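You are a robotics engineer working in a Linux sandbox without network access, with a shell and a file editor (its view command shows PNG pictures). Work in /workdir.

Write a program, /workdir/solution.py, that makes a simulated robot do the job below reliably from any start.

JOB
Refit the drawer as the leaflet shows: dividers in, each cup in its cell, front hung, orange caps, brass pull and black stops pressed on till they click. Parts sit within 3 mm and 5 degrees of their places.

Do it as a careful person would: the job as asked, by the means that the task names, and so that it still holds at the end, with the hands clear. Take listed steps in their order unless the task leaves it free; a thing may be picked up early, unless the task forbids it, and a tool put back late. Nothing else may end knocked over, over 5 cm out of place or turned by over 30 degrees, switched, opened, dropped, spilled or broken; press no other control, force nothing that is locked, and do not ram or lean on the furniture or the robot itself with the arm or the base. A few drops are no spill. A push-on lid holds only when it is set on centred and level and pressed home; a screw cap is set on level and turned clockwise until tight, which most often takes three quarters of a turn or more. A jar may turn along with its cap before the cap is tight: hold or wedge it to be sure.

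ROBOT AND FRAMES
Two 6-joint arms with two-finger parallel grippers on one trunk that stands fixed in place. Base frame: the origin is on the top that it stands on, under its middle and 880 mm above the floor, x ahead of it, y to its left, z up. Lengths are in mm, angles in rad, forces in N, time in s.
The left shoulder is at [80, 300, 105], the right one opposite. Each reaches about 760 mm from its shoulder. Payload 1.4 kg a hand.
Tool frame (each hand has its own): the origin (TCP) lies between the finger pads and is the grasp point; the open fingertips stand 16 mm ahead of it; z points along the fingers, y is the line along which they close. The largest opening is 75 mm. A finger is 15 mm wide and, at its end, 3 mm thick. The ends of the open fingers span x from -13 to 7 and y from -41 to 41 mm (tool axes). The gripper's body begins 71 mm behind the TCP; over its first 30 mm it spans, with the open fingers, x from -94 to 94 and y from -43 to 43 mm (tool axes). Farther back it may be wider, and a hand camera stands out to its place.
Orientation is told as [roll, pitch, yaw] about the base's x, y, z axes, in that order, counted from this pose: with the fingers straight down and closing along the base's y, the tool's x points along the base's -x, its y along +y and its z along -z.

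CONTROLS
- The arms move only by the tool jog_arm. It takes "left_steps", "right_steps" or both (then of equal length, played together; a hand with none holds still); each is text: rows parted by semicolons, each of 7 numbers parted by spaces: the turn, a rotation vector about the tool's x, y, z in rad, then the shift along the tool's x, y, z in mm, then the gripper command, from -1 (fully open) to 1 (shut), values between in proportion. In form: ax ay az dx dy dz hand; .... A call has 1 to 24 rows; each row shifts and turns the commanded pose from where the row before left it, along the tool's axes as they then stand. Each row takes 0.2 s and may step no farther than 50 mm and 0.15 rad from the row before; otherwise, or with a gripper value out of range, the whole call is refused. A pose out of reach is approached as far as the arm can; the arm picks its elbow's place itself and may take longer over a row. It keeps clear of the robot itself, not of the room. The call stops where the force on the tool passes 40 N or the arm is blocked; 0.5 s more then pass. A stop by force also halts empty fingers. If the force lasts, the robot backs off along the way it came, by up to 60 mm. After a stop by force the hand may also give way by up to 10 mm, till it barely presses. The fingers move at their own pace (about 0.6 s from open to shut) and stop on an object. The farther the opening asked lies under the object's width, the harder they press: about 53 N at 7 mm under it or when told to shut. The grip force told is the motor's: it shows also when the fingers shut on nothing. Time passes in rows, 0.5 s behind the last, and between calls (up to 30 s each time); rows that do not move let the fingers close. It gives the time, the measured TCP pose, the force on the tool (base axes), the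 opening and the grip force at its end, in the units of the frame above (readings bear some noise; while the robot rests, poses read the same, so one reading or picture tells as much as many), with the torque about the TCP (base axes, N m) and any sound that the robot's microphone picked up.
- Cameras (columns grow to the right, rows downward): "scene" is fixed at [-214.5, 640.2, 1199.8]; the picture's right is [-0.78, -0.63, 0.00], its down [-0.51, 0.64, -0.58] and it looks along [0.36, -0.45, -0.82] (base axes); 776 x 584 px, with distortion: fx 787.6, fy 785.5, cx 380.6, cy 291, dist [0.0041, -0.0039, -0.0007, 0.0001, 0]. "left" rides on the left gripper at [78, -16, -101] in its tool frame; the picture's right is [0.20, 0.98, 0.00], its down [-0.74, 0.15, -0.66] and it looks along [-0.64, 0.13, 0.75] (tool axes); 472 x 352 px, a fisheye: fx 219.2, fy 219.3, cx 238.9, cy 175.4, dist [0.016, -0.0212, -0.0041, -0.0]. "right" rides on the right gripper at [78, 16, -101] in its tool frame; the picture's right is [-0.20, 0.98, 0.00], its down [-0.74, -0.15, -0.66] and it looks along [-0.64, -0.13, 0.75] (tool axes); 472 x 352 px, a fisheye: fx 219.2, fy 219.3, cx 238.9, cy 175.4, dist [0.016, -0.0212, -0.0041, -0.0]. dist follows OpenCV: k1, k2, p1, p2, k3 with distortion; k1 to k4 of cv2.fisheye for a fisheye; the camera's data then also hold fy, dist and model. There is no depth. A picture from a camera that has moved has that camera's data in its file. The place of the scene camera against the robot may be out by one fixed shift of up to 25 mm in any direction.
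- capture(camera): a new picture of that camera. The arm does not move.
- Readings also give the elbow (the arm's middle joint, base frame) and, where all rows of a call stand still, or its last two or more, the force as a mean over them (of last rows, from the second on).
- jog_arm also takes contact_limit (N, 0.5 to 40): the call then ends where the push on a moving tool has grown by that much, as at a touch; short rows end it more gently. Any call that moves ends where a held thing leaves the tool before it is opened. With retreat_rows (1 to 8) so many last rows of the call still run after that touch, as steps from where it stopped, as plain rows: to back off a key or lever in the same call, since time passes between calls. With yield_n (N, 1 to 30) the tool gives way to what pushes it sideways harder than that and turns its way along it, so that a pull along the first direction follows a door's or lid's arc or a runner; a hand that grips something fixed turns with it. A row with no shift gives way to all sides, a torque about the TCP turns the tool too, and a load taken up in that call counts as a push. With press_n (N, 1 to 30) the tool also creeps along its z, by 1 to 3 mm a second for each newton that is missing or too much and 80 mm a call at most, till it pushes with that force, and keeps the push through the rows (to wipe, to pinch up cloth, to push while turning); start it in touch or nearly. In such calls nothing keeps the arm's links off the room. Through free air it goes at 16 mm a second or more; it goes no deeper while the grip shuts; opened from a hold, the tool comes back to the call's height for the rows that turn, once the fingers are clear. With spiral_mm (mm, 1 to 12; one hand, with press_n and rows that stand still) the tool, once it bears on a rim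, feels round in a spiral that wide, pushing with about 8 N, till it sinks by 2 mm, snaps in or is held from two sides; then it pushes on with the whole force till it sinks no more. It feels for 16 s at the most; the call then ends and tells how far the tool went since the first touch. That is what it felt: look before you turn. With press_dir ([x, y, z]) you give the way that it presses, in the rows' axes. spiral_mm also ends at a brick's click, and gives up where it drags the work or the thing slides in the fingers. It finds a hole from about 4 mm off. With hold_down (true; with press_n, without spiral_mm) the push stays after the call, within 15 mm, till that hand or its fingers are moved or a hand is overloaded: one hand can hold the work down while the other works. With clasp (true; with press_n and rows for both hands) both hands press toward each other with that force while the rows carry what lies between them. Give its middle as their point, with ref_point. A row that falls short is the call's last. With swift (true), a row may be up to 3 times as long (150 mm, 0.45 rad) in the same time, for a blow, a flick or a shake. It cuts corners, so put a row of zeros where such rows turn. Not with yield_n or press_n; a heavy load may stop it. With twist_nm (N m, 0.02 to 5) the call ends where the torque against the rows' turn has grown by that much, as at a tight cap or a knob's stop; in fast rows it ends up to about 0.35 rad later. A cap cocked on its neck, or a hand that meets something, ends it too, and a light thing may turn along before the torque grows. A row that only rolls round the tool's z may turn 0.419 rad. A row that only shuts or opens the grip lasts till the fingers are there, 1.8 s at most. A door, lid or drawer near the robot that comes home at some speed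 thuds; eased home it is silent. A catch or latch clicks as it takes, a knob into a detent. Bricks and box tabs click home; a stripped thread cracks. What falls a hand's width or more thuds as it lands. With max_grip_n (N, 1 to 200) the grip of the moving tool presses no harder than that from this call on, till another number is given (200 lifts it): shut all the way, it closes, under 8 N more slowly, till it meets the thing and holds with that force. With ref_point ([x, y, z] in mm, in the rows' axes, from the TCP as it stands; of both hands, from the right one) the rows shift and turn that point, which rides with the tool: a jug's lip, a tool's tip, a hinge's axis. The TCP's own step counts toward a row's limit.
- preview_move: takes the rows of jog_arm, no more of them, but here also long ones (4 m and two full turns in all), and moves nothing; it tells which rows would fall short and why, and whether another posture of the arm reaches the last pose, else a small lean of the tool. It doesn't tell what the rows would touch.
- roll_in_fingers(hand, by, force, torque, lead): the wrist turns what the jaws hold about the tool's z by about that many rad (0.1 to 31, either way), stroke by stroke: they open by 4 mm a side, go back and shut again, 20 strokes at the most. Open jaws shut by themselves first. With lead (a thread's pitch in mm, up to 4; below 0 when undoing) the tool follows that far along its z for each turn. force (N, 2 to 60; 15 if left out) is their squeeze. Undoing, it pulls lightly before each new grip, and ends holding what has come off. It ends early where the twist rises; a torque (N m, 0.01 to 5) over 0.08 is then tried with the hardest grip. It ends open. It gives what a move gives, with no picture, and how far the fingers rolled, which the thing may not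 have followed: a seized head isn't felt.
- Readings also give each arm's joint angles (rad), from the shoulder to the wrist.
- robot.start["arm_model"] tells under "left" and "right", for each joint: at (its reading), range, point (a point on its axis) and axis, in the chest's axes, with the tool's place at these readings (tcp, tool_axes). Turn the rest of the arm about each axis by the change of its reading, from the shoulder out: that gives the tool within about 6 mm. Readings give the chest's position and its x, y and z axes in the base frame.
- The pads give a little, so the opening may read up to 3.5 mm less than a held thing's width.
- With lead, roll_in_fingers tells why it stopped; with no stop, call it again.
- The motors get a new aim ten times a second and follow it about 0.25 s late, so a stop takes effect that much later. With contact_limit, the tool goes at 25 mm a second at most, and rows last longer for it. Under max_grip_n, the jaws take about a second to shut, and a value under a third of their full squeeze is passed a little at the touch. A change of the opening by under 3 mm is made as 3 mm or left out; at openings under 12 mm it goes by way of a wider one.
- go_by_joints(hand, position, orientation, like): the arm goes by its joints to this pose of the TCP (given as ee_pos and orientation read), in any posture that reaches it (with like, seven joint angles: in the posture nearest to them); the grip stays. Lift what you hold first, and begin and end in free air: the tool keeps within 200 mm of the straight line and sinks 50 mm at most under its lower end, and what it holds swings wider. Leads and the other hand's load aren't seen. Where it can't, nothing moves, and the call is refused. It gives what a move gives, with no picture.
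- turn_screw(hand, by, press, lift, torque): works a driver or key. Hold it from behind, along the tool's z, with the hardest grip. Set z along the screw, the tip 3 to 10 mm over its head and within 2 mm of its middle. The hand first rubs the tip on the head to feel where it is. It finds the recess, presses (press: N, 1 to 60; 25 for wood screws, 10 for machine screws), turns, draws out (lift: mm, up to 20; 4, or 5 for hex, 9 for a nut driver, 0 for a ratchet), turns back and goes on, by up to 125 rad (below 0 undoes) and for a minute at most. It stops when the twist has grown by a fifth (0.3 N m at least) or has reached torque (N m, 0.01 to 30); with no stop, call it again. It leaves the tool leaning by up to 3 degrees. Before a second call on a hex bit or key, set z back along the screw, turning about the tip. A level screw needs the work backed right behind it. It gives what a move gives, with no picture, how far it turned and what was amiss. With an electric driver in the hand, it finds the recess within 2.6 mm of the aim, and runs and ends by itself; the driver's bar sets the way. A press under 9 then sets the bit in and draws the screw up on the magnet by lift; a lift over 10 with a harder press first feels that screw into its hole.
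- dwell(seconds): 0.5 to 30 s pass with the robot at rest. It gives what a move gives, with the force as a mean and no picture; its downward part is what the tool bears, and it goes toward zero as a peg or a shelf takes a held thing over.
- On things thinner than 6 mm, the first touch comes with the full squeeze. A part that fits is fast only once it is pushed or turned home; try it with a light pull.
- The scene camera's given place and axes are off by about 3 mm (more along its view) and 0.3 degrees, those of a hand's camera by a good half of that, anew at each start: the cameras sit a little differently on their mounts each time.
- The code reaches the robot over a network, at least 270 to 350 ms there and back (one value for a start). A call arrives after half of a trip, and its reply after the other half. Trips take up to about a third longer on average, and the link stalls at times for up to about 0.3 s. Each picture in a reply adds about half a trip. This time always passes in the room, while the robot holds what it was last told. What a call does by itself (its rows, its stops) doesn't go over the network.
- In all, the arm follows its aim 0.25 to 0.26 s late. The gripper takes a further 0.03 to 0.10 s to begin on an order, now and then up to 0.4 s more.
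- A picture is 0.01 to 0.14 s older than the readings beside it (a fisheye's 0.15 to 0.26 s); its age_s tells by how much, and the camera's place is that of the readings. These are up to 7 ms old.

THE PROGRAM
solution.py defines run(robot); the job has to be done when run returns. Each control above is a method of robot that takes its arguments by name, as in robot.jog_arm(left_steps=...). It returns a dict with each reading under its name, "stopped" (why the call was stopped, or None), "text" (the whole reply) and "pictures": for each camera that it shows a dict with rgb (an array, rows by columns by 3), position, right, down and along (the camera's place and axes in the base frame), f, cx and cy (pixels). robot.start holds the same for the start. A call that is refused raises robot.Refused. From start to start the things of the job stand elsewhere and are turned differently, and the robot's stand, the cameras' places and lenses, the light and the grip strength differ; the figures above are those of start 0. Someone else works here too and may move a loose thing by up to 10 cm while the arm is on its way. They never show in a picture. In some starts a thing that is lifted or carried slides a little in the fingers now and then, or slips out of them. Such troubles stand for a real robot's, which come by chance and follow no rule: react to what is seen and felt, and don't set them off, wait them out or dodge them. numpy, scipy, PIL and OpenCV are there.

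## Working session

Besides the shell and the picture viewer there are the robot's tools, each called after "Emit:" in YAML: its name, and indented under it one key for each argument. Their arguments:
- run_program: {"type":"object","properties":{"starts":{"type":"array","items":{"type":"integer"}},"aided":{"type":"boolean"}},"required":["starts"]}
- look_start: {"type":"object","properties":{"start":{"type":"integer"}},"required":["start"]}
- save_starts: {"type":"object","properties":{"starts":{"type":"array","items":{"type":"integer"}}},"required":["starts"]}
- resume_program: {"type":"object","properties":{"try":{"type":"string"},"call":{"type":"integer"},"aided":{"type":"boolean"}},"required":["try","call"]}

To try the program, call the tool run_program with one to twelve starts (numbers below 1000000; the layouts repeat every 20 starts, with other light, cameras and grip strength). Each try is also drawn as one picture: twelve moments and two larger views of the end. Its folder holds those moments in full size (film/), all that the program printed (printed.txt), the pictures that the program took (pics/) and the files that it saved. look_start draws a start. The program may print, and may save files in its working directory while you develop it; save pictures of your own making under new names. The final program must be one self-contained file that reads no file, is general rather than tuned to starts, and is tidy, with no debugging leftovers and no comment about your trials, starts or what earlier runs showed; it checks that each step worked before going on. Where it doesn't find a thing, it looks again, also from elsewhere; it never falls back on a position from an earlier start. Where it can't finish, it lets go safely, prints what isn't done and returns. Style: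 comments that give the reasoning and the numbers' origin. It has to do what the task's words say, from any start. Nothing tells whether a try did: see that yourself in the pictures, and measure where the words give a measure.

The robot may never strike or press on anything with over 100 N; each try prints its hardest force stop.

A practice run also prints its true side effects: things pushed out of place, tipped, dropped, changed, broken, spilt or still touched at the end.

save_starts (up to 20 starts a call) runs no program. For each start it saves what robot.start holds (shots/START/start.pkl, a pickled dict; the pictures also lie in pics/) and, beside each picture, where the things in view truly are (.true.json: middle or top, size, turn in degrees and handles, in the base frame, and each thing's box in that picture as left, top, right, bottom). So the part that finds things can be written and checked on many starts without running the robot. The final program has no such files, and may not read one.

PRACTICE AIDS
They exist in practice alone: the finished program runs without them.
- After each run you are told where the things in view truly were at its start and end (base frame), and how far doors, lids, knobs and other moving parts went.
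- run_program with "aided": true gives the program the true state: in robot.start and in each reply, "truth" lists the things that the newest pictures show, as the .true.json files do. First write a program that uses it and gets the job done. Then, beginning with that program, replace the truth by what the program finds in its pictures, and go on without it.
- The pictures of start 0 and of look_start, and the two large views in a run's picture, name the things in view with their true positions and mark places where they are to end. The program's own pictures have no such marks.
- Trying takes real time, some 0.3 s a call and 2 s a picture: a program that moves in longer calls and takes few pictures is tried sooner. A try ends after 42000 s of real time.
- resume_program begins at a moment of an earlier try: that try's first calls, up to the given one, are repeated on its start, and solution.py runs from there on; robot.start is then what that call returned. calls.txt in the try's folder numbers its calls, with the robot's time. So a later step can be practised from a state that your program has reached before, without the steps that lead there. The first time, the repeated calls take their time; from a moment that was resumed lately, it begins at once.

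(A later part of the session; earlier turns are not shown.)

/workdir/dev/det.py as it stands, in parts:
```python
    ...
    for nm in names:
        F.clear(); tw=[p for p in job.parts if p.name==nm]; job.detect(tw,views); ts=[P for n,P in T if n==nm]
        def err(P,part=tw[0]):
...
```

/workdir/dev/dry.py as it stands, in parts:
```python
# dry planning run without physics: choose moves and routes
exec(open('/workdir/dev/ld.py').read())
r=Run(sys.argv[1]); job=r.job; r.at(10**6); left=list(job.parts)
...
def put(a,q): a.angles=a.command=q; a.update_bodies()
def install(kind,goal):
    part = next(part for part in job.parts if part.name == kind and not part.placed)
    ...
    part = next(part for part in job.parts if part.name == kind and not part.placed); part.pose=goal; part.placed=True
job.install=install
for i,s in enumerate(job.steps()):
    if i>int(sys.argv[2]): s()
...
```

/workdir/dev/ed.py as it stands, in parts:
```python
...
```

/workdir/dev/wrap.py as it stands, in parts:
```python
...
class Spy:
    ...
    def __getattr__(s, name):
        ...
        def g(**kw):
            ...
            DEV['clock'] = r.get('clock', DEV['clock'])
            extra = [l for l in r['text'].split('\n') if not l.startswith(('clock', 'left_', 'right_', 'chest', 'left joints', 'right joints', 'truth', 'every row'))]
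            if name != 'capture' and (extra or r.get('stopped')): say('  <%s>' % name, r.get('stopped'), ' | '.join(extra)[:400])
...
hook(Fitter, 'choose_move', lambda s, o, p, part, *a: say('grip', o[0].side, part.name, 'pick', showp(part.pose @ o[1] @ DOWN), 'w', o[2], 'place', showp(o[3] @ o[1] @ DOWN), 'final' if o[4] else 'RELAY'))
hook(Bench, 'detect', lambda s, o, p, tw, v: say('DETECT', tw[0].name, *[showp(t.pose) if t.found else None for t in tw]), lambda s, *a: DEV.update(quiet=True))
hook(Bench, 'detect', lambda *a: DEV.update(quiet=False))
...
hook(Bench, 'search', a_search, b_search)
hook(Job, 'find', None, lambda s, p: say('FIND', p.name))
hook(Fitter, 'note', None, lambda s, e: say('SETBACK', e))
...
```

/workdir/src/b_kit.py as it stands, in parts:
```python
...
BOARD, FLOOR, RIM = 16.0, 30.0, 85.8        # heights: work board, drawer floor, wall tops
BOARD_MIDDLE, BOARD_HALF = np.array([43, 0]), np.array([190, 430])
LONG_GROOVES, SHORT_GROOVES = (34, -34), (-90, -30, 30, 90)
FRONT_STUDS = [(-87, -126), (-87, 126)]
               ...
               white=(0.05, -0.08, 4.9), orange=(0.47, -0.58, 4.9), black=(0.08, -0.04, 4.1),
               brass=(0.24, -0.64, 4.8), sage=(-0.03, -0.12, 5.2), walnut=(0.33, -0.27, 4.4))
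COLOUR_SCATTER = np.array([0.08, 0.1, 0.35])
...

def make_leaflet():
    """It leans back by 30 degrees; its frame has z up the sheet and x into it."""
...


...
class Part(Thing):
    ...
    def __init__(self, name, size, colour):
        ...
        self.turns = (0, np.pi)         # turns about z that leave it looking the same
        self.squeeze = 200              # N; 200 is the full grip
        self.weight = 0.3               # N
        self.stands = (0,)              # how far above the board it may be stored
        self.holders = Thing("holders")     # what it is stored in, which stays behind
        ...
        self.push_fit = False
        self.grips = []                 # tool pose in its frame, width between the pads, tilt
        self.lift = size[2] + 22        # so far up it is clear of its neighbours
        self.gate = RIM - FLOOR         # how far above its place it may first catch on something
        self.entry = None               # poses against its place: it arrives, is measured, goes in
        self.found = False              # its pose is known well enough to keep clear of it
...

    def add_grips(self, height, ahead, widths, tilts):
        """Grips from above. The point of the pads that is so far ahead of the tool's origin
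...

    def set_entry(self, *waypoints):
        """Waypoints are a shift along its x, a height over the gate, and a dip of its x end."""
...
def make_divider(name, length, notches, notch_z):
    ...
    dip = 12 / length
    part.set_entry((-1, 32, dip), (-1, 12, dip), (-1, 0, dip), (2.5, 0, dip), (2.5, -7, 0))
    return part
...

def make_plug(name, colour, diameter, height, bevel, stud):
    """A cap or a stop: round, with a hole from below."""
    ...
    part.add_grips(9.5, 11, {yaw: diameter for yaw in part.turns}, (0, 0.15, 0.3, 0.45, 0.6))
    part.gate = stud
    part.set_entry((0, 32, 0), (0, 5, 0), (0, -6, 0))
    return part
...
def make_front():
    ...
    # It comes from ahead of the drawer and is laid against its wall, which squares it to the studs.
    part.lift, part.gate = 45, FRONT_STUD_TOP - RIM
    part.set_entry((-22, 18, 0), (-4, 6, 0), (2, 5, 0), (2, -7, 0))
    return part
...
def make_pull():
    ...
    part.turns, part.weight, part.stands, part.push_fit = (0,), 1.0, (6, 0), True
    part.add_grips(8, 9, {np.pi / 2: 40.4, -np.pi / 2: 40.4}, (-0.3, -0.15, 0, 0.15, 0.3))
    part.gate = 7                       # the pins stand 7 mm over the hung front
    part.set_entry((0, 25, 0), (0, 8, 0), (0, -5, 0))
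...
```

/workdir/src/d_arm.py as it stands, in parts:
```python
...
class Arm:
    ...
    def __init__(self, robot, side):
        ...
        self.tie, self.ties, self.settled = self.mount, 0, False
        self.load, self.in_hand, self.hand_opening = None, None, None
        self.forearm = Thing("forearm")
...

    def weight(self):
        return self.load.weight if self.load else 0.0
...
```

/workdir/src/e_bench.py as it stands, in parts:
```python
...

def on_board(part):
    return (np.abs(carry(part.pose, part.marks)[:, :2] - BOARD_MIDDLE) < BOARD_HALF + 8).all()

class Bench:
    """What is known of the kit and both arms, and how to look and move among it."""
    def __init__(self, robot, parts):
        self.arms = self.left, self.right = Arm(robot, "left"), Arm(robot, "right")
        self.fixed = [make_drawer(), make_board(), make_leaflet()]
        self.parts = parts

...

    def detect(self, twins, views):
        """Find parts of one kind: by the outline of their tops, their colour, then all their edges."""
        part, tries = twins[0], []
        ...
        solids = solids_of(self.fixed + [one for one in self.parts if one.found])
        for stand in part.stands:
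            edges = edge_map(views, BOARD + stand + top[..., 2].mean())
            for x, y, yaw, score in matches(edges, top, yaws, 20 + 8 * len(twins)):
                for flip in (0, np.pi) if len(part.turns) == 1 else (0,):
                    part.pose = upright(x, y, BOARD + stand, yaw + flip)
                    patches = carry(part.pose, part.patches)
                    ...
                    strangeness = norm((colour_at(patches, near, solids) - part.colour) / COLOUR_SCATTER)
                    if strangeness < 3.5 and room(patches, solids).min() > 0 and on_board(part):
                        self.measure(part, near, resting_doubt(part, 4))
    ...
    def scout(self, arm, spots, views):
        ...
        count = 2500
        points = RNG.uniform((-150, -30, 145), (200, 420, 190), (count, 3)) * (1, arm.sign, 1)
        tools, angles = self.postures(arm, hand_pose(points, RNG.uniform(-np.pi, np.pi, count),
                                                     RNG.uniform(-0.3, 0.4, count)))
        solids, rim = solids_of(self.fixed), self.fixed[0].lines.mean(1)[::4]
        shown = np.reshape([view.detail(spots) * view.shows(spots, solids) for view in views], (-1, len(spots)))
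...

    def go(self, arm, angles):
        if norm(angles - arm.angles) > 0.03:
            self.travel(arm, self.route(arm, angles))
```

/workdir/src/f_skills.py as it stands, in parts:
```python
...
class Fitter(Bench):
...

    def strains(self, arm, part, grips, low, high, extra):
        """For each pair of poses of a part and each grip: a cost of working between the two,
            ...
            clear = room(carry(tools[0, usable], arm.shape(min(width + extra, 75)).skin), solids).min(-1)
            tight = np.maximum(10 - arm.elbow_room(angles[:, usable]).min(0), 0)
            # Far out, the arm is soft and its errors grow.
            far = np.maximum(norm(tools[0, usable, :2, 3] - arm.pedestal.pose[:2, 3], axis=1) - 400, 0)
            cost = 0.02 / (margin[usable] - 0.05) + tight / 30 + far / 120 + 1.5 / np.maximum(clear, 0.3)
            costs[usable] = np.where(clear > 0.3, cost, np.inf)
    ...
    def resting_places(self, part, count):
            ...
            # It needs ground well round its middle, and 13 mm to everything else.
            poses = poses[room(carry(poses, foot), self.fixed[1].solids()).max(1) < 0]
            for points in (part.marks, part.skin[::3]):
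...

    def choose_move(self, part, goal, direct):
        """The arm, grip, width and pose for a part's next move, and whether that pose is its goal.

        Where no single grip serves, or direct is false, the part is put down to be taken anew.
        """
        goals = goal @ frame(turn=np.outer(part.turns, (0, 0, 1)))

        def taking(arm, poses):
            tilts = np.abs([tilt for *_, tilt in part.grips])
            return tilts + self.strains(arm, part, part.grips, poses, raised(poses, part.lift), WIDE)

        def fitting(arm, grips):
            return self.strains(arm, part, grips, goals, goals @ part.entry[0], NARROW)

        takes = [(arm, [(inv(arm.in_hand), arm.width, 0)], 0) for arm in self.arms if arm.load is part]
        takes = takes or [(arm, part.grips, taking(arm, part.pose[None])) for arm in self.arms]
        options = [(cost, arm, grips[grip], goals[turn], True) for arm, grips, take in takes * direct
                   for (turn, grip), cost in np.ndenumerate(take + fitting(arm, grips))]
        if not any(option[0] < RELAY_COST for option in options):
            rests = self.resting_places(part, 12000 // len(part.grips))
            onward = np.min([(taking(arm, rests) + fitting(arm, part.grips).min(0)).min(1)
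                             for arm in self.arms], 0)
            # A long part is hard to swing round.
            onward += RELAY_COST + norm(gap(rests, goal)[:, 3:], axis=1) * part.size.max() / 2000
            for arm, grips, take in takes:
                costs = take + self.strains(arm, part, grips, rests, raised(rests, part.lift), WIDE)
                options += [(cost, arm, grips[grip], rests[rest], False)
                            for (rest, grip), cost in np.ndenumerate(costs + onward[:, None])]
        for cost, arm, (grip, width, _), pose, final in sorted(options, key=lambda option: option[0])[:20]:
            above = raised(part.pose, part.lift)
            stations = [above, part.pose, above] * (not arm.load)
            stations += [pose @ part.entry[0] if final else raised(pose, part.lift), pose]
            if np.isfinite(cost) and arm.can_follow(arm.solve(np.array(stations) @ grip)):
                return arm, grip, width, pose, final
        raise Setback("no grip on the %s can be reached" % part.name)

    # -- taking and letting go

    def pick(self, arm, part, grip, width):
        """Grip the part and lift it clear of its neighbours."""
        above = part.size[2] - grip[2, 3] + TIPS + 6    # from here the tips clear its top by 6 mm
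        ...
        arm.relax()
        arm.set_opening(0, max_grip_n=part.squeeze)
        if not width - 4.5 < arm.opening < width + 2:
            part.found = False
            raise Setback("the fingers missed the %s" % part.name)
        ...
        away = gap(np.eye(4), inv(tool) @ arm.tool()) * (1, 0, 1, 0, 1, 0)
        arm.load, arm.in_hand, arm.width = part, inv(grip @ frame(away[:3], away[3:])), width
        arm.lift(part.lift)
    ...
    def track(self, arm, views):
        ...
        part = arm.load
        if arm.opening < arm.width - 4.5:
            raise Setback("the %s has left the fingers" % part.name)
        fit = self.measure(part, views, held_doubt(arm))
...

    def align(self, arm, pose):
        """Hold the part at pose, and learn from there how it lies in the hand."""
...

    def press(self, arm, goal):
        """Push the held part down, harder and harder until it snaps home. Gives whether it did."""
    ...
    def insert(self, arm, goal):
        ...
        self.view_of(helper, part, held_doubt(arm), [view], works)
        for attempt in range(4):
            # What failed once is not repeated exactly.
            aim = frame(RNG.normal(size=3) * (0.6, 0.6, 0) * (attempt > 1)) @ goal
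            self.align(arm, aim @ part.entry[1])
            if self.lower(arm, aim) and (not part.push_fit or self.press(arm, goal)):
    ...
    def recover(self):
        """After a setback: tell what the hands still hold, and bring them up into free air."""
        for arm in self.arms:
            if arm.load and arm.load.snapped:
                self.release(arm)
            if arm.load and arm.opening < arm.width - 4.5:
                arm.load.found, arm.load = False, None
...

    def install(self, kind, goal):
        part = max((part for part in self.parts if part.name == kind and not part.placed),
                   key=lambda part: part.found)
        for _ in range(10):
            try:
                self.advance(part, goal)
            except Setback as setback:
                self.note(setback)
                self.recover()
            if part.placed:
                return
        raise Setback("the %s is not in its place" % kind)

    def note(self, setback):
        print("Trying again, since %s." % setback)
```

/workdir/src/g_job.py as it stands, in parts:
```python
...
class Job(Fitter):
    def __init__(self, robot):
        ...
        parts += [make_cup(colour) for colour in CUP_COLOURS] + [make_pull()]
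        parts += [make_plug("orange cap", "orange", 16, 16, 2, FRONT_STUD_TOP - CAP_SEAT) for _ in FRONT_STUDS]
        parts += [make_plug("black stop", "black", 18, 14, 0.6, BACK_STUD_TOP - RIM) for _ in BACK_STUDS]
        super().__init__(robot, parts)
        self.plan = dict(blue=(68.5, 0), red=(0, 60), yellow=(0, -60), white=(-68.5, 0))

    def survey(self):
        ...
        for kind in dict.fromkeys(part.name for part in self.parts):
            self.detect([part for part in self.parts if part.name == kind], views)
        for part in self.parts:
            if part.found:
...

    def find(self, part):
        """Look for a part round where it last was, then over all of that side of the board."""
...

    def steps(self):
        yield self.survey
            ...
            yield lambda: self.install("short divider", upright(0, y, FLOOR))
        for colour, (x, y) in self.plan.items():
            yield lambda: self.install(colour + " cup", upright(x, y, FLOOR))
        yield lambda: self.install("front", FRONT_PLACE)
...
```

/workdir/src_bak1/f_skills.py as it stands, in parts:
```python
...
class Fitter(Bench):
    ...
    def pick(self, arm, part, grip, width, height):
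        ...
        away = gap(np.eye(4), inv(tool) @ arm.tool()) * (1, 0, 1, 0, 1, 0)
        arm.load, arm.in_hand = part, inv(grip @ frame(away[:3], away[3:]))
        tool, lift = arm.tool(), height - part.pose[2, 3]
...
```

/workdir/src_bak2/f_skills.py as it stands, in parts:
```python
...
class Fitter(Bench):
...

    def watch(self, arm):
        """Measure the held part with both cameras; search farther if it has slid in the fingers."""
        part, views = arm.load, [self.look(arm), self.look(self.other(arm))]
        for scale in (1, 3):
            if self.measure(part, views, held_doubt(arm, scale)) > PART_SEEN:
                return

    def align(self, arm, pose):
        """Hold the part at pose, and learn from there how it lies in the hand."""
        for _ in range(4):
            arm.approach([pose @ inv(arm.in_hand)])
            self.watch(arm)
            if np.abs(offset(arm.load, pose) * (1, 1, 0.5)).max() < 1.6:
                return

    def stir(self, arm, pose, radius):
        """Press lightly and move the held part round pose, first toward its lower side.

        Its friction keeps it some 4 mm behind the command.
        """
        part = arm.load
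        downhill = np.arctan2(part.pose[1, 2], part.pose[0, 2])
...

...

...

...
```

```bash
cd /workdir && cat > dev/t.py <<'E'
exec(open('dev/ed.py').read())
# ---- kit
sub(B,'''        self.squeeze = 200              # N; 200 is the full grip
''','''        self.squeeze = 200              # N; 200 is the full grip
        self.give = 4.5                 # mm that the opening may read under its width
''')
sub(B,"        self.grips = []                 # tool pose in its frame, width between the pads, tilt\n",
      "        self.grips = []                 # tool pose in its frame, width between the pads, awkwardness\n")
sub(B,"        self.entry = None ","        self.sway = (7, 7)              # mm along its x and y by which it is stirred where it catches\n        self.entry = None ")
between(B,"    def add_grips(","    def set_entry",'''    def add_grips(self, height, ahead, widths, tilts, asides=(0,)):
        """Grips from above. The point of the pads that is so far ahead of the tool's origin
        comes to this height, aside of the middle; widths maps the hand's yaw to the width that way."""
        for (yaw, width), tilt, aside in itertools.product(widths.items(), tilts, asides):
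            point = aside * np.cos(yaw), aside * np.sin(yaw), height
            self.grips.append((hand_pose(point, yaw, tilt) @ frame((0, 0, -ahead)), width,
                               abs(tilt) + abs(aside) / 12))

''')
sub(B,"    part.set_entry((-1, 32, dip), (-1, 12, dip), (-1, 0, dip), (2.5, 0, dip), (2.5, -7, 0))",
      "    # The arm's friction swallows some 4 mm of that push.\n    part.set_entry((-1.5, 32, dip), (-1.5, 12, dip), (-1.5, 0, dip), (5.5, 0, dip), (5.5, -5, 0), (1, -8, 0))")
sub(B,'def make_plug(name, colour, diameter, height, bevel, stud):','def make_plug(name, colour, diameter, height, bevel, stud, give):')
sub(B,"    part.gate = stud\n","    part.gate, part.give = stud, give\n")
sub(B,"    part.lift, part.gate = 45, FRONT_STUD_TOP - RIM\n","    part.lift, part.gate, part.sway = 45, FRONT_STUD_TOP - RIM, (0, 10)\n")
sub(B,"(-0.3, -0.15, 0, 0.15, 0.3))\n    part.gate = 7 ","np.arange(-0.6, 0.4, 0.15), (0, -12, 12, -22, 22))\n    part.gate = 7 ")
sub(B,'''sage=(-0.03, -0.12, 5.2), walnut=(0.33, -0.27, 4.4))''','''sage=(-0.03, -0.12, 5.2), walnut=(0.33, -0.27, 4.4),
               birch=(0.27, -0.38, 5.0))''')
sub(B,'''def make_leaflet():''','''# The leaflet's plan "from above": where it shows the drawer's middle (y, z), and its scale.
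PLAN_MIDDLE, PLAN_SCALE = np.array([-101, 51.4]), 0.259
CELLS = np.array(list(itertools.product((-68.5, 0, 68.5), (-120, -60, 0, 60, 120))))


def make_leaflet():''')
sub(B,"BOARD_MIDDLE, BOARD_HALF = np.array([43, 0]), np.array([190, 430])\n","")
# ---- arm
sub(D,'''    def weight(self):''','''    def holds(self, part):
        """Whether the fingers stand as far apart as with this part between them."""
        return -part.give < self.opening - self.width < 2

    def weight(self):''')
sub(D,"self.load, self.in_hand, self.hand_opening = None, None, None","self.load, self.in_hand, self.width, self.hand_opening = None, None, 0, None")
# ---- bench
between(E_,"def on_board","class Bench","")
sub(E_,'''    def detect(self, twins, views):
        """Find parts of one kind: by the outline of their tops, their colour, then all their edges."""''',
'''    def detect(self, twins, views, grounds):
        """Find parts of one kind that stand at one of these heights: by the outline of their
        tops, their colour, then all their edges."""''')
sub(E_,'''        for stand in part.stands:
            edges = edge_map(views, BOARD + stand + top[..., 2].mean())''','''        for ground in grounds:
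            edges = edge_map(views, ground + top[..., 2].mean())''')
sub(E_,"part.pose = upright(x, y, BOARD + stand, yaw + flip)","part.pose = upright(x, y, ground, yaw + flip)")
sub(E_,"if strangeness < 3.5 and room(patches, solids).min() > 0 and on_board(part):",
 "borne = room(carry(part.pose, part.marks / 2), solids).max() < max(part.stands) + 1\n                    if strangeness < 3.5 and borne and room(patches, solids).min() > 0:")
sub(E_,'''    def go(self, arm, angles):
        if norm(angles - arm.angles) > 0.03:
            self.travel(arm, self.route(arm, angles))
''','''    def go(self, arm, angles):
        if norm(angles - arm.angles) > 0.03:
            self.travel(arm, self.route(arm, angles))

    def make_way(self):
        """Bring the empty hands home. One may be able to leave only after the other."""
        for arm in self.arms * 2:
            if not arm.load and norm(arm.home - arm.angles) > 0.1:
                path = self.route(arm, arm.home)
                if path is not None:
                    self.travel(arm, path)
''')
sub(E_,'''        points = RNG.uniform((-150, -30, 145), (200, 420, 190), (count, 3)) * (1, arm.sign, 1)''',
       '''        points = RNG.uniform((-190, -30, 145), (200, 420, 190), (count, 3)) * (1, arm.sign, 1)''')
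# ---- skills
sub(F,"    def strains(self, arm, part, grips, low, high, extra):","    def strains(self, arm, part, grips, low, high, extra, pressing=False):")
sub(F,'''            tight = np.maximum(10 - arm.elbow_room(angles[:, usable]).min(0), 0)
            # Far out, the arm is soft and its errors grow.
''','''            tight = np.maximum(8 - arm.elbow_room(angles[:, usable]).min(0), 0)
            # Far out, the arm is soft and its errors grow, and it is too weak to press things home.
''')
sub(F,"cost = 0.02 / (margin[usable] - 0.05) + tight / 30 + far / 120 + 1.5 / np.maximum(clear, 0.3)",
      "cost = (0.02 / (margin[usable] - 0.05) + tight / 4 + far / (6 if pressing else 120)\n                    + 1.5 / np.maximum(clear, 0.3))")
between(F,"    def choose_move(","    # -- taking and letting go",'''    def choose_move(self, part, goal, direct):
        """The arm, grip, width and pose for a part's next move, and whether that pose is its goal.

        Where no single grip serves, or direct is false, the part is put down to be taken anew.
        """
        goals = goal @ frame(turn=np.outer(part.turns, (0, 0, 1)))

        def taking(arm, poses):
            awkward = np.array([grip[2] for grip in part.grips])
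            return awkward + self.strains(arm, part, part.grips, poses, raised(poses, part.lift), WIDE)

        def fitting(arm, grips):
            return self.strains(arm, part, grips, goals, goals @ part.entry[0], NARROW, part.push_fit)

        def first_allowed(options, limit):
            for cost, arm, (grip, width, _), pose, final in sorted(options, key=lambda one: one[0])[:15]:
                # The commands run some 8 mm ahead of the hand.
                above = raised(part.pose, part.lift)
                stations = [above, raised(part.pose, -8), above] * (not arm.load)
                stations += [pose @ part.entry[0] if final else raised(pose, part.lift), raised(pose, -8)]
                if cost < limit and arm.can_follow(arm.solve(np.array(stations) @ grip)):
                    return arm, grip, width, pose, final

        takes = [(arm, [(inv(arm.in_hand), arm.width, 0)], 0) for arm in self.arms if arm.load is part]
        takes = takes or [(arm, part.grips, taking(arm, part.pose[None])) for arm in self.arms]
        directs = [(cost, arm, grips[grip], goals[turn], True) for arm, grips, take in takes
                   for (turn, grip), cost in np.ndenumerate(take + fitting(arm, grips))]
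        move = first_allowed(directs * direct, RELAY_COST)
        if move:
            return move
        rests = self.resting_places(part, 12000 // len(part.grips))
        onward = np.min([(taking(arm, rests) + fitting(arm, part.grips).min(0)).min(1) for arm in self.arms], 0)
        # A long part is hard to swing round.
        onward += RELAY_COST + norm(gap(rests, goal)[:, 3:], axis=1) * part.size.max() / 2000
        relays = []
        for arm, grips, take in takes:
            costs = take + self.strains(arm, part, grips, rests, raised(rests, part.lift), WIDE)
            relays += [(cost, arm, grips[grip], rests[rest], False)
                       for (rest, grip), cost in np.ndenumerate(costs + onward[:, None])]
        for options in (relays + directs * direct, relays, directs):
            move = first_allowed(options, np.inf)
            if move:
                return move
        raise Setback("no grip on the %s can be reached" % part.name)

''')
sub(F,'''        arm.set_opening(0, max_grip_n=part.squeeze)
        if not width - 4.5 < arm.opening < width + 2:''','''        arm.set_opening(0, max_grip_n=part.squeeze)
        arm.width = width
        if not arm.holds(part):''')
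sub(F,"arm.load, arm.in_hand, arm.width = part, inv(grip @ frame(away[:3], away[3:])), width","arm.load, arm.in_hand = part, inv(grip @ frame(away[:3], away[3:]))")
sub(F,"        if arm.opening < arm.width - 4.5:\n            raise","        if not arm.holds(part):\n            raise")
sub(F,"if arm.load and arm.opening < arm.width - 4.5:","if arm.load and not arm.holds(arm.load):")
between(F,"    def align(","    def press(",'''    def watch(self, arm):
        self.track(arm, [self.look(arm), self.look(self.other(arm))])

    def align(self, arm, pose):
        """Hold the part at pose, and learn from there how it lies in the hand."""
        for _ in range(4):
            arm.approach([pose @ inv(arm.in_hand)])
            self.watch(arm)
            if np.abs(offset(arm.load, pose) * (1, 1, 0.5)).max() < 1.6:
                return

    def stir(self, arm, pose):
        """Press lightly and move the held part round pose, first toward its lower side.

        Its friction keeps it some 4 mm behind the command.
        """
        part = arm.load
        shares = np.linspace(0, 1, 25)
        turns = np.arctan2(-part.pose[2, 1], -part.pose[2, 0]) + np.r_[0, shares * 4 * np.pi, 0]
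        spiral = np.r_[0.8, 0.5 + shares / 2, 0] * [np.cos(turns), np.sin(turns), 0 * turns]
        poses = pose @ frame(spiral.T * (*part.sway, 0))
        arm.follow(arm.reach(poses @ inv(arm.in_hand)), SLOW, push=2.0, free=False)

    def lower(self, arm, goal):
        """Take the held part in along its entry and on down. Gives False where it is held up."""
        part, entered = arm.load, goal @ arm.load.entry[-1]

        def height():
            return offset(part, goal)[:, 2].max()

        arm.approach(goal @ part.entry[1:] @ inv(arm.in_hand), free=False)
        if height() > part.gate - 4:
            arm.slide(entered @ inv(arm.in_hand), SLOW, push=3.0, free=False)
        # A part that catches at one end turns in the fingers, which only a picture tells.
        self.watch(arm)
        if part.push_fit:
            # These are not stirred, for a stud would lever them round in the fingers.
            return height() < part.gate - 2.5 and np.abs(offset(part, goal)[:, :2]).max() < 3.5
        if height() > part.gate - 3:
            self.stir(arm, entered)
            self.watch(arm)
            if height() > part.gate - 3:
                return False
        while height() > 2.5:
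            before = height()
            arm.slide(raised(goal, max(before - 14, 0)) @ inv(arm.in_hand), SLOW, push=1.5, free=False)
            if height() > max(before - 3, 6):
                self.stir(arm, raised(goal, height() - 3))
            if height() > before - 3:
                break
        return height() < 6     # nothing is left to catch on so low

''')
between(F,"        for attempt in range(4):\n            # What failed","            self.align(arm, aim",'''        # Where the middle fails, four points round it are tried, farther out at each go.
        angles = RNG.uniform(0, np.pi) + np.array([0, 0.5, 1, 1.5]) * np.pi
        ring = np.stack([np.cos(angles), np.sin(angles), 0 * angles], 1) * (1.3 + 0.7 * part.goes)
        for aim in [goal, goal, *frame(ring) @ goal]:
''')
sub(F,'''        for arm in self.arms:
            if not arm.load:
                self.go(arm, arm.home)
        if not part.found:''','''        self.make_way()
        if not part.found:''')
between(F,"    def install(","    def note(",'''    def install(self, kind, goal):
        part = max((part for part in self.parts if part.name == kind and not part.placed),
                   key=lambda part: part.found)
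        for _ in range(12):
            try:
                self.advance(part, goal)
            except Setback as setback:
                self.note(setback)
                self.recover()
            if part.placed:
                return
        raise Setback("the %s is not in its place" % kind)

''')
# ---- job
sub(G,'''make_plug("orange cap", "orange", 16, 16, 2, FRONT_STUD_TOP - CAP_SEAT) for''','''make_plug("orange cap", "orange", 16, 16, 2, FRONT_STUD_TOP - CAP_SEAT, 4.5) for''')
sub(G,'''make_plug("black stop", "black", 18, 14, 0.6, BACK_STUD_TOP - RIM) for''','''make_plug("black stop", "black", 18, 14, 0.6, BACK_STUD_TOP - RIM, 8) for''')
sub(G,'''        self.plan = dict(blue=(68.5, 0), red=(0, 60), yellow=(0, -60), white=(-68.5, 0))
''','''        self.plan = {}
''')
sub(G,'''            self.detect([part for part in self.parts if part.name == kind], views)
''','''            twins = [part for part in self.parts if part.name == kind]
            self.detect(twins, views, BOARD + np.array(twins[0].stands))
''')
between(G,"    def find(","    def steps(",'''        self.read_plan(views)

    def read_plan(self, views):
        """Tell from the leaflet's plan which cell each cup belongs in."""
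        patch = np.array(list(itertools.product((-10, 0, 10), repeat=2)))
        on_sheet = PLAN_MIDDLE + PLAN_SCALE * (CELLS[:, None] + patch)[..., ::-1]
        points = carry(self.leaflet.pose, np.insert(on_sheet, 0, -0.5, axis=2))
        for _ in range(4):
            hues = np.array([colour_at(cell, views, solids_of(self.fixed))[:2] for cell in points])
            hues -= np.median(hues, 0)      # most cells show the bare wood, in the same light
            for colour in CUP_COLOURS:
                printed = 0.55 * np.subtract(COLOURS[colour], COLOURS["birch"])[:2]     # print is paler
                misses = norm(hues - printed, axis=1)
                if misses.min() < norm(printed) / 2:
                    self.plan[colour] = CELLS[misses.argmin()]
            if len({tuple(cell) for cell in self.plan.values()}) == len(CUP_COLOURS):
                return
            self.plan, views = {}, [self.scout(self.right, points[:, 4], views) for _ in range(2)]
        raise Setback("the leaflet's plan cannot be read")

    def find(self, part):
        """Look for a part round where it last was, then over the whole board and the table before it."""
        spots, views = np.mgrid[-240:210:25, -437:440:25, 50:51].reshape(3, -1).T * 1.0, []
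        distances = norm(spots[:, :2] - part.pose[:2, 3], axis=1)
        near = spots[distances < distances.min() + 130]
        for spots, arms in ((near, [self.left if near[:, 1].mean() > 0 else self.right]), (spots, self.arms)):
            for arm in arms:
                views += [self.scout(arm, spots, views) for _ in range(3 + len(arms) // 2)]
                self.make_way()
            self.detect([part], views, [*BOARD + np.array(part.stands), 0, FLOOR])
            if part.found:
                return
        raise Setback("the %s cannot be found" % part.name)

''')
sub(G,"        for colour, (x, y) in self.plan.items():\n","        # From the back, so that the hands reach over no cup.\n        for colour, (x, y) in sorted(self.plan.items(), key=lambda entry: -entry[1][0]):\n")
sub(E_,"        self.fixed = [make_drawer(), make_board(), make_leaflet()]\n","        self.drawer, self.board, self.leaflet = make_drawer(), make_board(), make_leaflet()\n        self.fixed = [self.drawer, self.board, self.leaflet]\n")
sub(E_,"self.fixed[0].lines","self.drawer.lines"); sub(F,"self.fixed[1].solids()","self.board.solids()")
sub(W,"lambda s, o, p, tw, v: say('DETECT'","lambda s, o, p, tw, *v: say('DETECT'")
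sub(W,"'truth', 'every row')","'truth', 'every row', 'stops so far')")
sub(W,"hook(Job, 'find'","hook(Job, 'read_plan', lambda s, *a: say('PLAN', {k: tuple(v.tolist()) for k, v in s.plan.items()}))\nhook(Job, 'find'")
sub('dev/det.py',"job.detect(tw,views)","job.detect(tw,views,BOARD+np.array(tw[0].stands))")
sub('dev/dry.py',"job.install=install\nfor","job.plan=dict(blue=(68.5, 0), red=(0, 60), yellow=(0, -60), white=(-68.5, 0))\njob.install=install\nfor")
E
python3 dev/t.py && export OMP_NUM_THREADS=1 && (python3 dev/dry.py 020_start49 0 > /tmp/dry.txt 2>&1 & python3 dev/det.py 020_start48 020_start49 020_start50 020_start51 2>&1 | cut -c1-200; wait; cat /tmp/dry.txt | cut -c1-190)
```

```text
    orange cap [None, None]
    black stop [None, None]
020_start48 45s  | fro 3.0 0.42 | lon 1.4 0.50 | sho 1.0 0.54 | red 1.5 0.46 | blu 1.2 0.41 | yel 1.7 0.39 | whi 2.6 0.42 | bra 1.1 0.41 | ora 999.0 0.00 | bla 999.0 0.00
    orange cap [None, None]
    black stop [None, None]
020_start49 48s  | fro 0.9 0.49 | lon 1.0 0.50 | sho 0.9 0.55 | red 0.9 0.57 | blu 0.5 0.55 | yel 0.9 0.62 | whi 0.7 0.51 | bra 1.3 0.56 | ora 999.0 0.00 | bla 999.0 0.00
    orange cap [None, None]
    black stop [None, None]
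020_start50 44s  | fro 2.3 0.49 | lon 1.2 0.44 | sho 1.2 0.45 | red 1.2 0.51 | blu 0.9 0.44 | yel 1.2 0.47 | whi 1.8 0.47 | bra 0.2 0.48 | ora 999.0 0.00 | bla 999.0 0.00
    orange cap [None, None]
    black stop [None, None]
020_start51 45s  | fro 1.6 0.61 | lon 1.3 0.33 | sho 1.0 0.44 | red 0.4 0.63 | blu 0.3 0.62 | yel 0.4 0.65 | whi 0.6 0.55 | bra 0.5 0.66 | ora 999.0 0.00 | bla 999.0 0.00
l long divider pick [330. 408.  43.] [  0.  -14.9   0. ] place [331.   0.  57.] [  0.  -14.9 -90. ]  [True, True, True] 0s 2s
l long divider pick [330. 371.  43.] [  0.  -14.9   0. ] place [263.   0.  57.] [  0.  -14.9 -90. ]  [True, True, True] 0s 1s
l short divider pick [285. 334.  43.] [  0.  -30.4   0. ] place [297. -90.  57.] [  0.  -30.4   0. ]  [True, True, True] 0s 1s
l short divider pick [285. 297.  43.] [  0.  -20.1   0. ] place [297. -30.  57.] [  0.  -20.1   0. ]  [True, True, True] 0s 1s
l short divider pick [285. 260.  43.] [  0.  -14.9   0. ] place [297.  30.  57.] [  0.  -14.9   0. ]  [True, True, True] 0s 0s
l short divider pick [285. 223.  43.] [  0.  -10.3   0. ] place [297.  90.  57.] [  0.  -10.3   0. ]  [True, True, True] 0s 1s
r blue cup pick [ 310.7 -227.    72. ] [  0.  -25.8   0. ] place [361.2   0.   86. ] [  0.  -25.8   0. ]  [True, True, True] 0s 0s
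r red cup pick [ 310.7 -309.    72. ] [  0.  -25.8   0. ] place [292.7  60.   86. ] [  0.  -25.8   0. ]  [True, True, True] 0s 0s
r yellow cup pick [ 404.  -244.    72.6] [  0.  -17.2   0. ] place [294.  -60.   86.6] [  0.  -17.2   0. ]  [True, True, True] 0s 1s
r white cup pick [ 404.  -326.    72.6] [  0.  -17.2   0. ] place [225.5   0.   86.6] [  0.  -17.2   0. ]  [True, True, True] 0s 1s
r front pick [ 340.  -410.5   94. ] [ 0. -0.  0.] place [ 343.  -371.5   94. ] [  0.   -0.  -96.8] RELAY [True, True, True] 22s 22s
r front pick [ 343.  -371.5   94. ] [ 0.  -0.  83.2] place [176.   0. 107.] [ 0. -0. 90.]  [True, True, True] 0s 6s
r orange cap pick [ 239.  -222.    36.5] [ 0. -0.  5.] place [ 210.  -126.   109.1] [ 0.  0. 30.]  [True, True, True] 0s 1s
r orange cap pick [ 250.  -259.    36.5] [ 0. -0. 60.] place [ 81.2 108.7  20.5] [  0.   -0.  148.5] RELAY [True, True, True] 22s 24s
l orange cap pick [ 79.5 108.7  20.4] [ 0.  -8.6 -1.5] place [208.6 126.8 109. ] [  0.   -8.6 -30. ]  [True, True, True] 0s 1s
r brass pull pick [ 183.  -293.3   38.9] [ 0.  -8.6 90. ] place [169.2  -1.3 120.9] [ 0.  -8.6 90. ]  [True, True, True] 20s 20s
r black stop pick [ 248.6 -305.2   36.4] [  0.   -8.6 -30. ] place [ 404.2 -121.4  106.2] [ 0.  -8.6 60. ]  [True, True, True] 1s 1s
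r black stop pick [ 193.  -213.    36.5] [  0.  -0. -60.] place [90.  90.1 20.5] [  0.   -0.  140.1] RELAY [True, True, True] 23s 24s
l black stop pick [87.5 92.2 20. ] [ -0.  -17.2 -39.9] place [403.4 122.8 105.8] [  0.  -17.2 -60. ]  [True, True, True] 0s 3s
```

```bash
cd /workdir && cat > dev/t.py <<'E'
exec(open('dev/ed.py').read())
sub(E_,"part.marks / 2), solids)","part.marks * (0.5, 0.5, 0)), solids)")
exec(open('/workdir/dev/ld.py').read())
r=Run('020_start53'); arm=r.job.right; arm.state[:]=0; arm.state[0]=-297
T={(90,-.6):(172,164,150),(90,-.45):(176,170,150),(90,-.3):(178,174,162),(90,-.15):(180,178,170),(90,0):(182,180,176),(-90,-.6):(156,172,178),(-90,-.45):(166,176,180),(-90,-.3):(172,180,182),(-90,0):(182,184,184),(70,-.3):(0,160,0),(0,0):(0,215,0),(45,0):(0,185,0),(-45,0):(0,165,0)}
for (yaw,tilt),xs in T.items():
    o=[]
    for x,y in zip(xs,(-317,-292,-267)):
        if not x: continue
        f=lambda x: arm.solve(frame((x-297,y,30))@hand_pose((0,0,0),np.radians(yaw),tilt)@frame((0,0,-9)))
        q=f(x); tool,_,pl=arm.chain(q)
        d=lambda p: norm((carry(tool,np.array([p],float))[0]-pl[0])[:2])
        o.append('%4.0f (%3.0f) [%3.0f %3.0f %3.0f]'%(arm.elbow_room(q),arm.elbow_room(f(183)),d((0,0,-85)),d((-44,0,-130)),d((0,0,-30))))
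    print(yaw,tilt,*o,sep='\t')
E
python3 dev/t.py
```

```text
90	-0.6	 -11 ( -1) [118 149 112]	  -8 (  8) [121 161 108]	  -6 ( 19) [125 173 106]
90	-0.45	 -10 ( -4) [118 143 116]	  -8 (  4) [120 154 113]	 -11 ( 14) [117 161 103]
90	-0.3	 -10 ( -5) [119 135 118]	  -8 ( -0) [120 146 116]	  -9 (  9) [119 155 111]
90	-0.15	  -8 ( -5) [120 129 121]	  -8 ( -3) [120 138 119]	  -8 (  3) [120 147 117]
90	0	  -5 ( -4) [123 125 123]	  -8 ( -5) [120 131 120]	  -8 ( -1) [121 139 121]
-90	-0.6	 -10 ( 11) [119 163 104]	  -8 (  1) [121 155 113]	 -10 ( -5) [120 144 119]
-90	-0.45	  -7 (  7) [121 158 111]	  -8 ( -2) [121 148 116]	  -9 ( -6) [120 137 121]
-90	-0.3	  -7 (  3) [121 150 116]	  -7 ( -4) [122 142 120]	  -6 ( -6) [122 132 124]
-90	0	  -5 ( -4) [123 136 123]	  -4 ( -5) [124 129 124]	  -0 ( -1) [128 124 128]
70	-0.3	 -12 (  8) [115 155 106]
0	0	  -3 (-27) [155 199 155]
45	0	  -7 ( -9) [125 161 125]
-45	0	 -23 ( -6) [105 138 105]
```

```bash
cd /workdir && cat > dev/t.py <<'E'
exec(open('/workdir/dev/ld.py').read())
for name in ('020_start49','020_start51','020_start53'):
    r=Run(name); job=r.job; r.at(10**6); part=[p for p in job.parts if p.name=='brass pull'][0]; part.pose=upright(183-297,-292,22); arm=job.right; part.placed=False
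    job.left.angles=job.left.solve(hand_pose((0,300,160),0,.1)); job.left.update_bodies()
    goal=FRONT_PLACE@ frame((-PULL_HOLES, 0, 85 - PULL_SEAT)); goals=goal[None]
    t=job.strains(arm,part,part.grips,part.pose[None],raised(part.pose[None],part.lift),WIDE)[0]; f=job.strains(arm,part,part.grips,goals,goals@part.entry[0],NARROW,True)[0]
    aw=np.array([g[2] for g in part.grips]); print(name,arm.state[ZERO]*1e3)
    for k in np.argsort(t+f+aw)[:6]:
        g=part.grips[k][0]; q=arm.solve(part.pose@g); print('  ',showp(part.pose@g@DOWN),'take %.1f fit %.1f awk %.1f'%(t[k],f[k],aw[k]),'room %.0f margin %.2f'%(arm.elbow_room(q),arm.margin(arm.solve(goal@part.entry[0]@g))))
    k=[i for i,g in enumerate(part.grips)][:35]; print(np.reshape(t[:35],(7,5)).T); print(np.reshape(f[:35],(7,5)).T)
E
python3 dev/t.py
```

```text
020_start49 [ 1.15  5.56 -1.67 59.59 20.1   2.78]
   [ 183.  -293.3   38.9] [ 0.  -8.6 90. ] take 4.3 fit 0.3 awk 0.2 room -8 margin 0.25
   [ 183. -292.   39.] [ 0. -0. 90.] take 4.3 fit 0.9 awk 0.0 room -8 margin 0.08
   [ 183.  -305.3   38.9] [ 0.  -8.6 90. ] take 3.8 fit 0.3 awk 1.2 room -6 margin 0.25
   [ 183.  -281.3   38.9] [ 0.  -8.6 90. ] take 4.4 fit 0.3 awk 1.2 room -8 margin 0.24
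   [ 183. -304.   39.] [ 0. -0. 90.] take 4.3 fit 0.6 awk 1.0 room -8 margin 0.10
   [ 183.  -282.7   38.6] [  0.  -17.2  90. ] take 4.4 fit 0.2 awk 1.3 room -8 margin 0.41
[[ inf  inf  inf 4.17 4.32 4.26  inf]
 [ inf  inf 4.98 4.52 4.28 3.84  inf]
 [ inf  inf  inf  inf 4.09 4.38 4.44]
 [ inf 5.32 4.88 4.59 4.03  inf  inf]
 [ inf  inf  inf  inf  inf 4.25 4.63]]
[[ inf  inf  inf  inf 0.86 0.27 0.22]
 [ inf  inf  inf  inf 0.61 0.27 0.22]
 [ inf  inf  inf  inf  inf 0.28 0.22]
 [ inf  inf  inf  inf 0.52 0.26 0.22]
 [ inf  inf  inf  inf  inf 0.28 0.22]]
020_start51 [  0.97  15.35  -3.94 -11.18   0.03 -29.78]
   [ 183.  -293.3   38.9] [ 0.  -8.6 90. ] take 3.6 fit 0.3 awk 0.2 room -5 margin 0.19
   [ 183.  -305.3   38.9] [ 0.  -8.6 90. ] take 3.3 fit 0.3 awk 1.2 room -4 margin 0.20
   [ 183.  -315.3   38.9] [ 0.  -8.6 90. ] take 2.8 fit 0.3 awk 2.0 room -2 margin 0.20
   [ 183.  -281.3   38.9] [ 0.  -8.6 90. ] take 3.7 fit 0.3 awk 1.2 room -5 margin 0.18
   [ 183.  -282.7   38.6] [  0.  -17.2  90. ] take 3.9 fit 0.2 awk 1.3 room -6 margin 0.35
   [ 183.  -271.3   38.9] [ 0.  -8.6 90. ] take 3.5 fit 0.3 awk 2.0 room -5 margin 0.17
[[ inf  inf  inf 2.92 3.36 3.59  inf]
 [ inf  inf 3.4  3.27 3.37 3.26  inf]
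 [ inf  inf  inf  inf 3.12 3.66 3.94]
 [ inf 3.43 3.29 3.36 3.18 2.79  inf]
 [ inf  inf  inf  inf  inf 3.52 4.08]]
[[ inf  inf  inf  inf  inf 0.31 0.23]
 [ inf  inf  inf  inf  inf 0.3  0.23]
 [ inf  inf  inf  inf  inf 0.32 0.23]
 [ inf  inf  inf  inf  inf 0.3  0.23]
 [ inf  inf  inf  inf  inf 0.34 0.24]]
020_start53 [  0.15  11.92  -8.96 -15.33  20.98  -6.12]
   [ 183.  -293.3   38.9] [ 0.  -8.6 90. ] take 3.1 fit 0.3 awk 0.2 room -3 margin 0.18
   [ 183.  -305.3   38.9] [ 0.  -8.6 90. ] take 2.8 fit 0.3 awk 1.2 room -2 margin 0.18
   [ 183.  -281.3   38.9] [ 0.  -8.6 90. ] take 3.2 fit 0.3 awk 1.2 room -3 margin 0.16
   [ 183.  -282.7   38.6] [  0.  -17.2  90. ] take 3.4 fit 0.2 awk 1.3 room -4 margin 0.34
   [ 183.  -271.3   38.9] [ 0.  -8.6 90. ] take 3.1 fit 0.4 awk 2.0 room -3 margin 0.15
   [ 183.  -272.7   38.6] [  0.  -17.2  90. ] take 3.6 fit 0.2 awk 2.1 room -5 margin 0.33
[[ inf  inf  inf 2.58 2.94 3.1   inf]
 [ inf  inf 3.11 2.88 2.92 2.75  inf]
 [ inf  inf  inf  inf 2.74 3.2  3.41]
 [ inf 3.2  2.95 2.94 2.7   inf  inf]
 [ inf  inf  inf  inf  inf 3.08 3.57]]
[[ inf  inf  inf  inf  inf 0.33 0.24]
 [ inf  inf  inf  inf  inf 0.32 0.24]
 [ inf  inf  inf  inf  inf 0.34 0.24]
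 [ inf  inf  inf  inf  inf 0.31 0.24]
 [ inf  inf  inf  inf  inf 0.36 0.24]]
```

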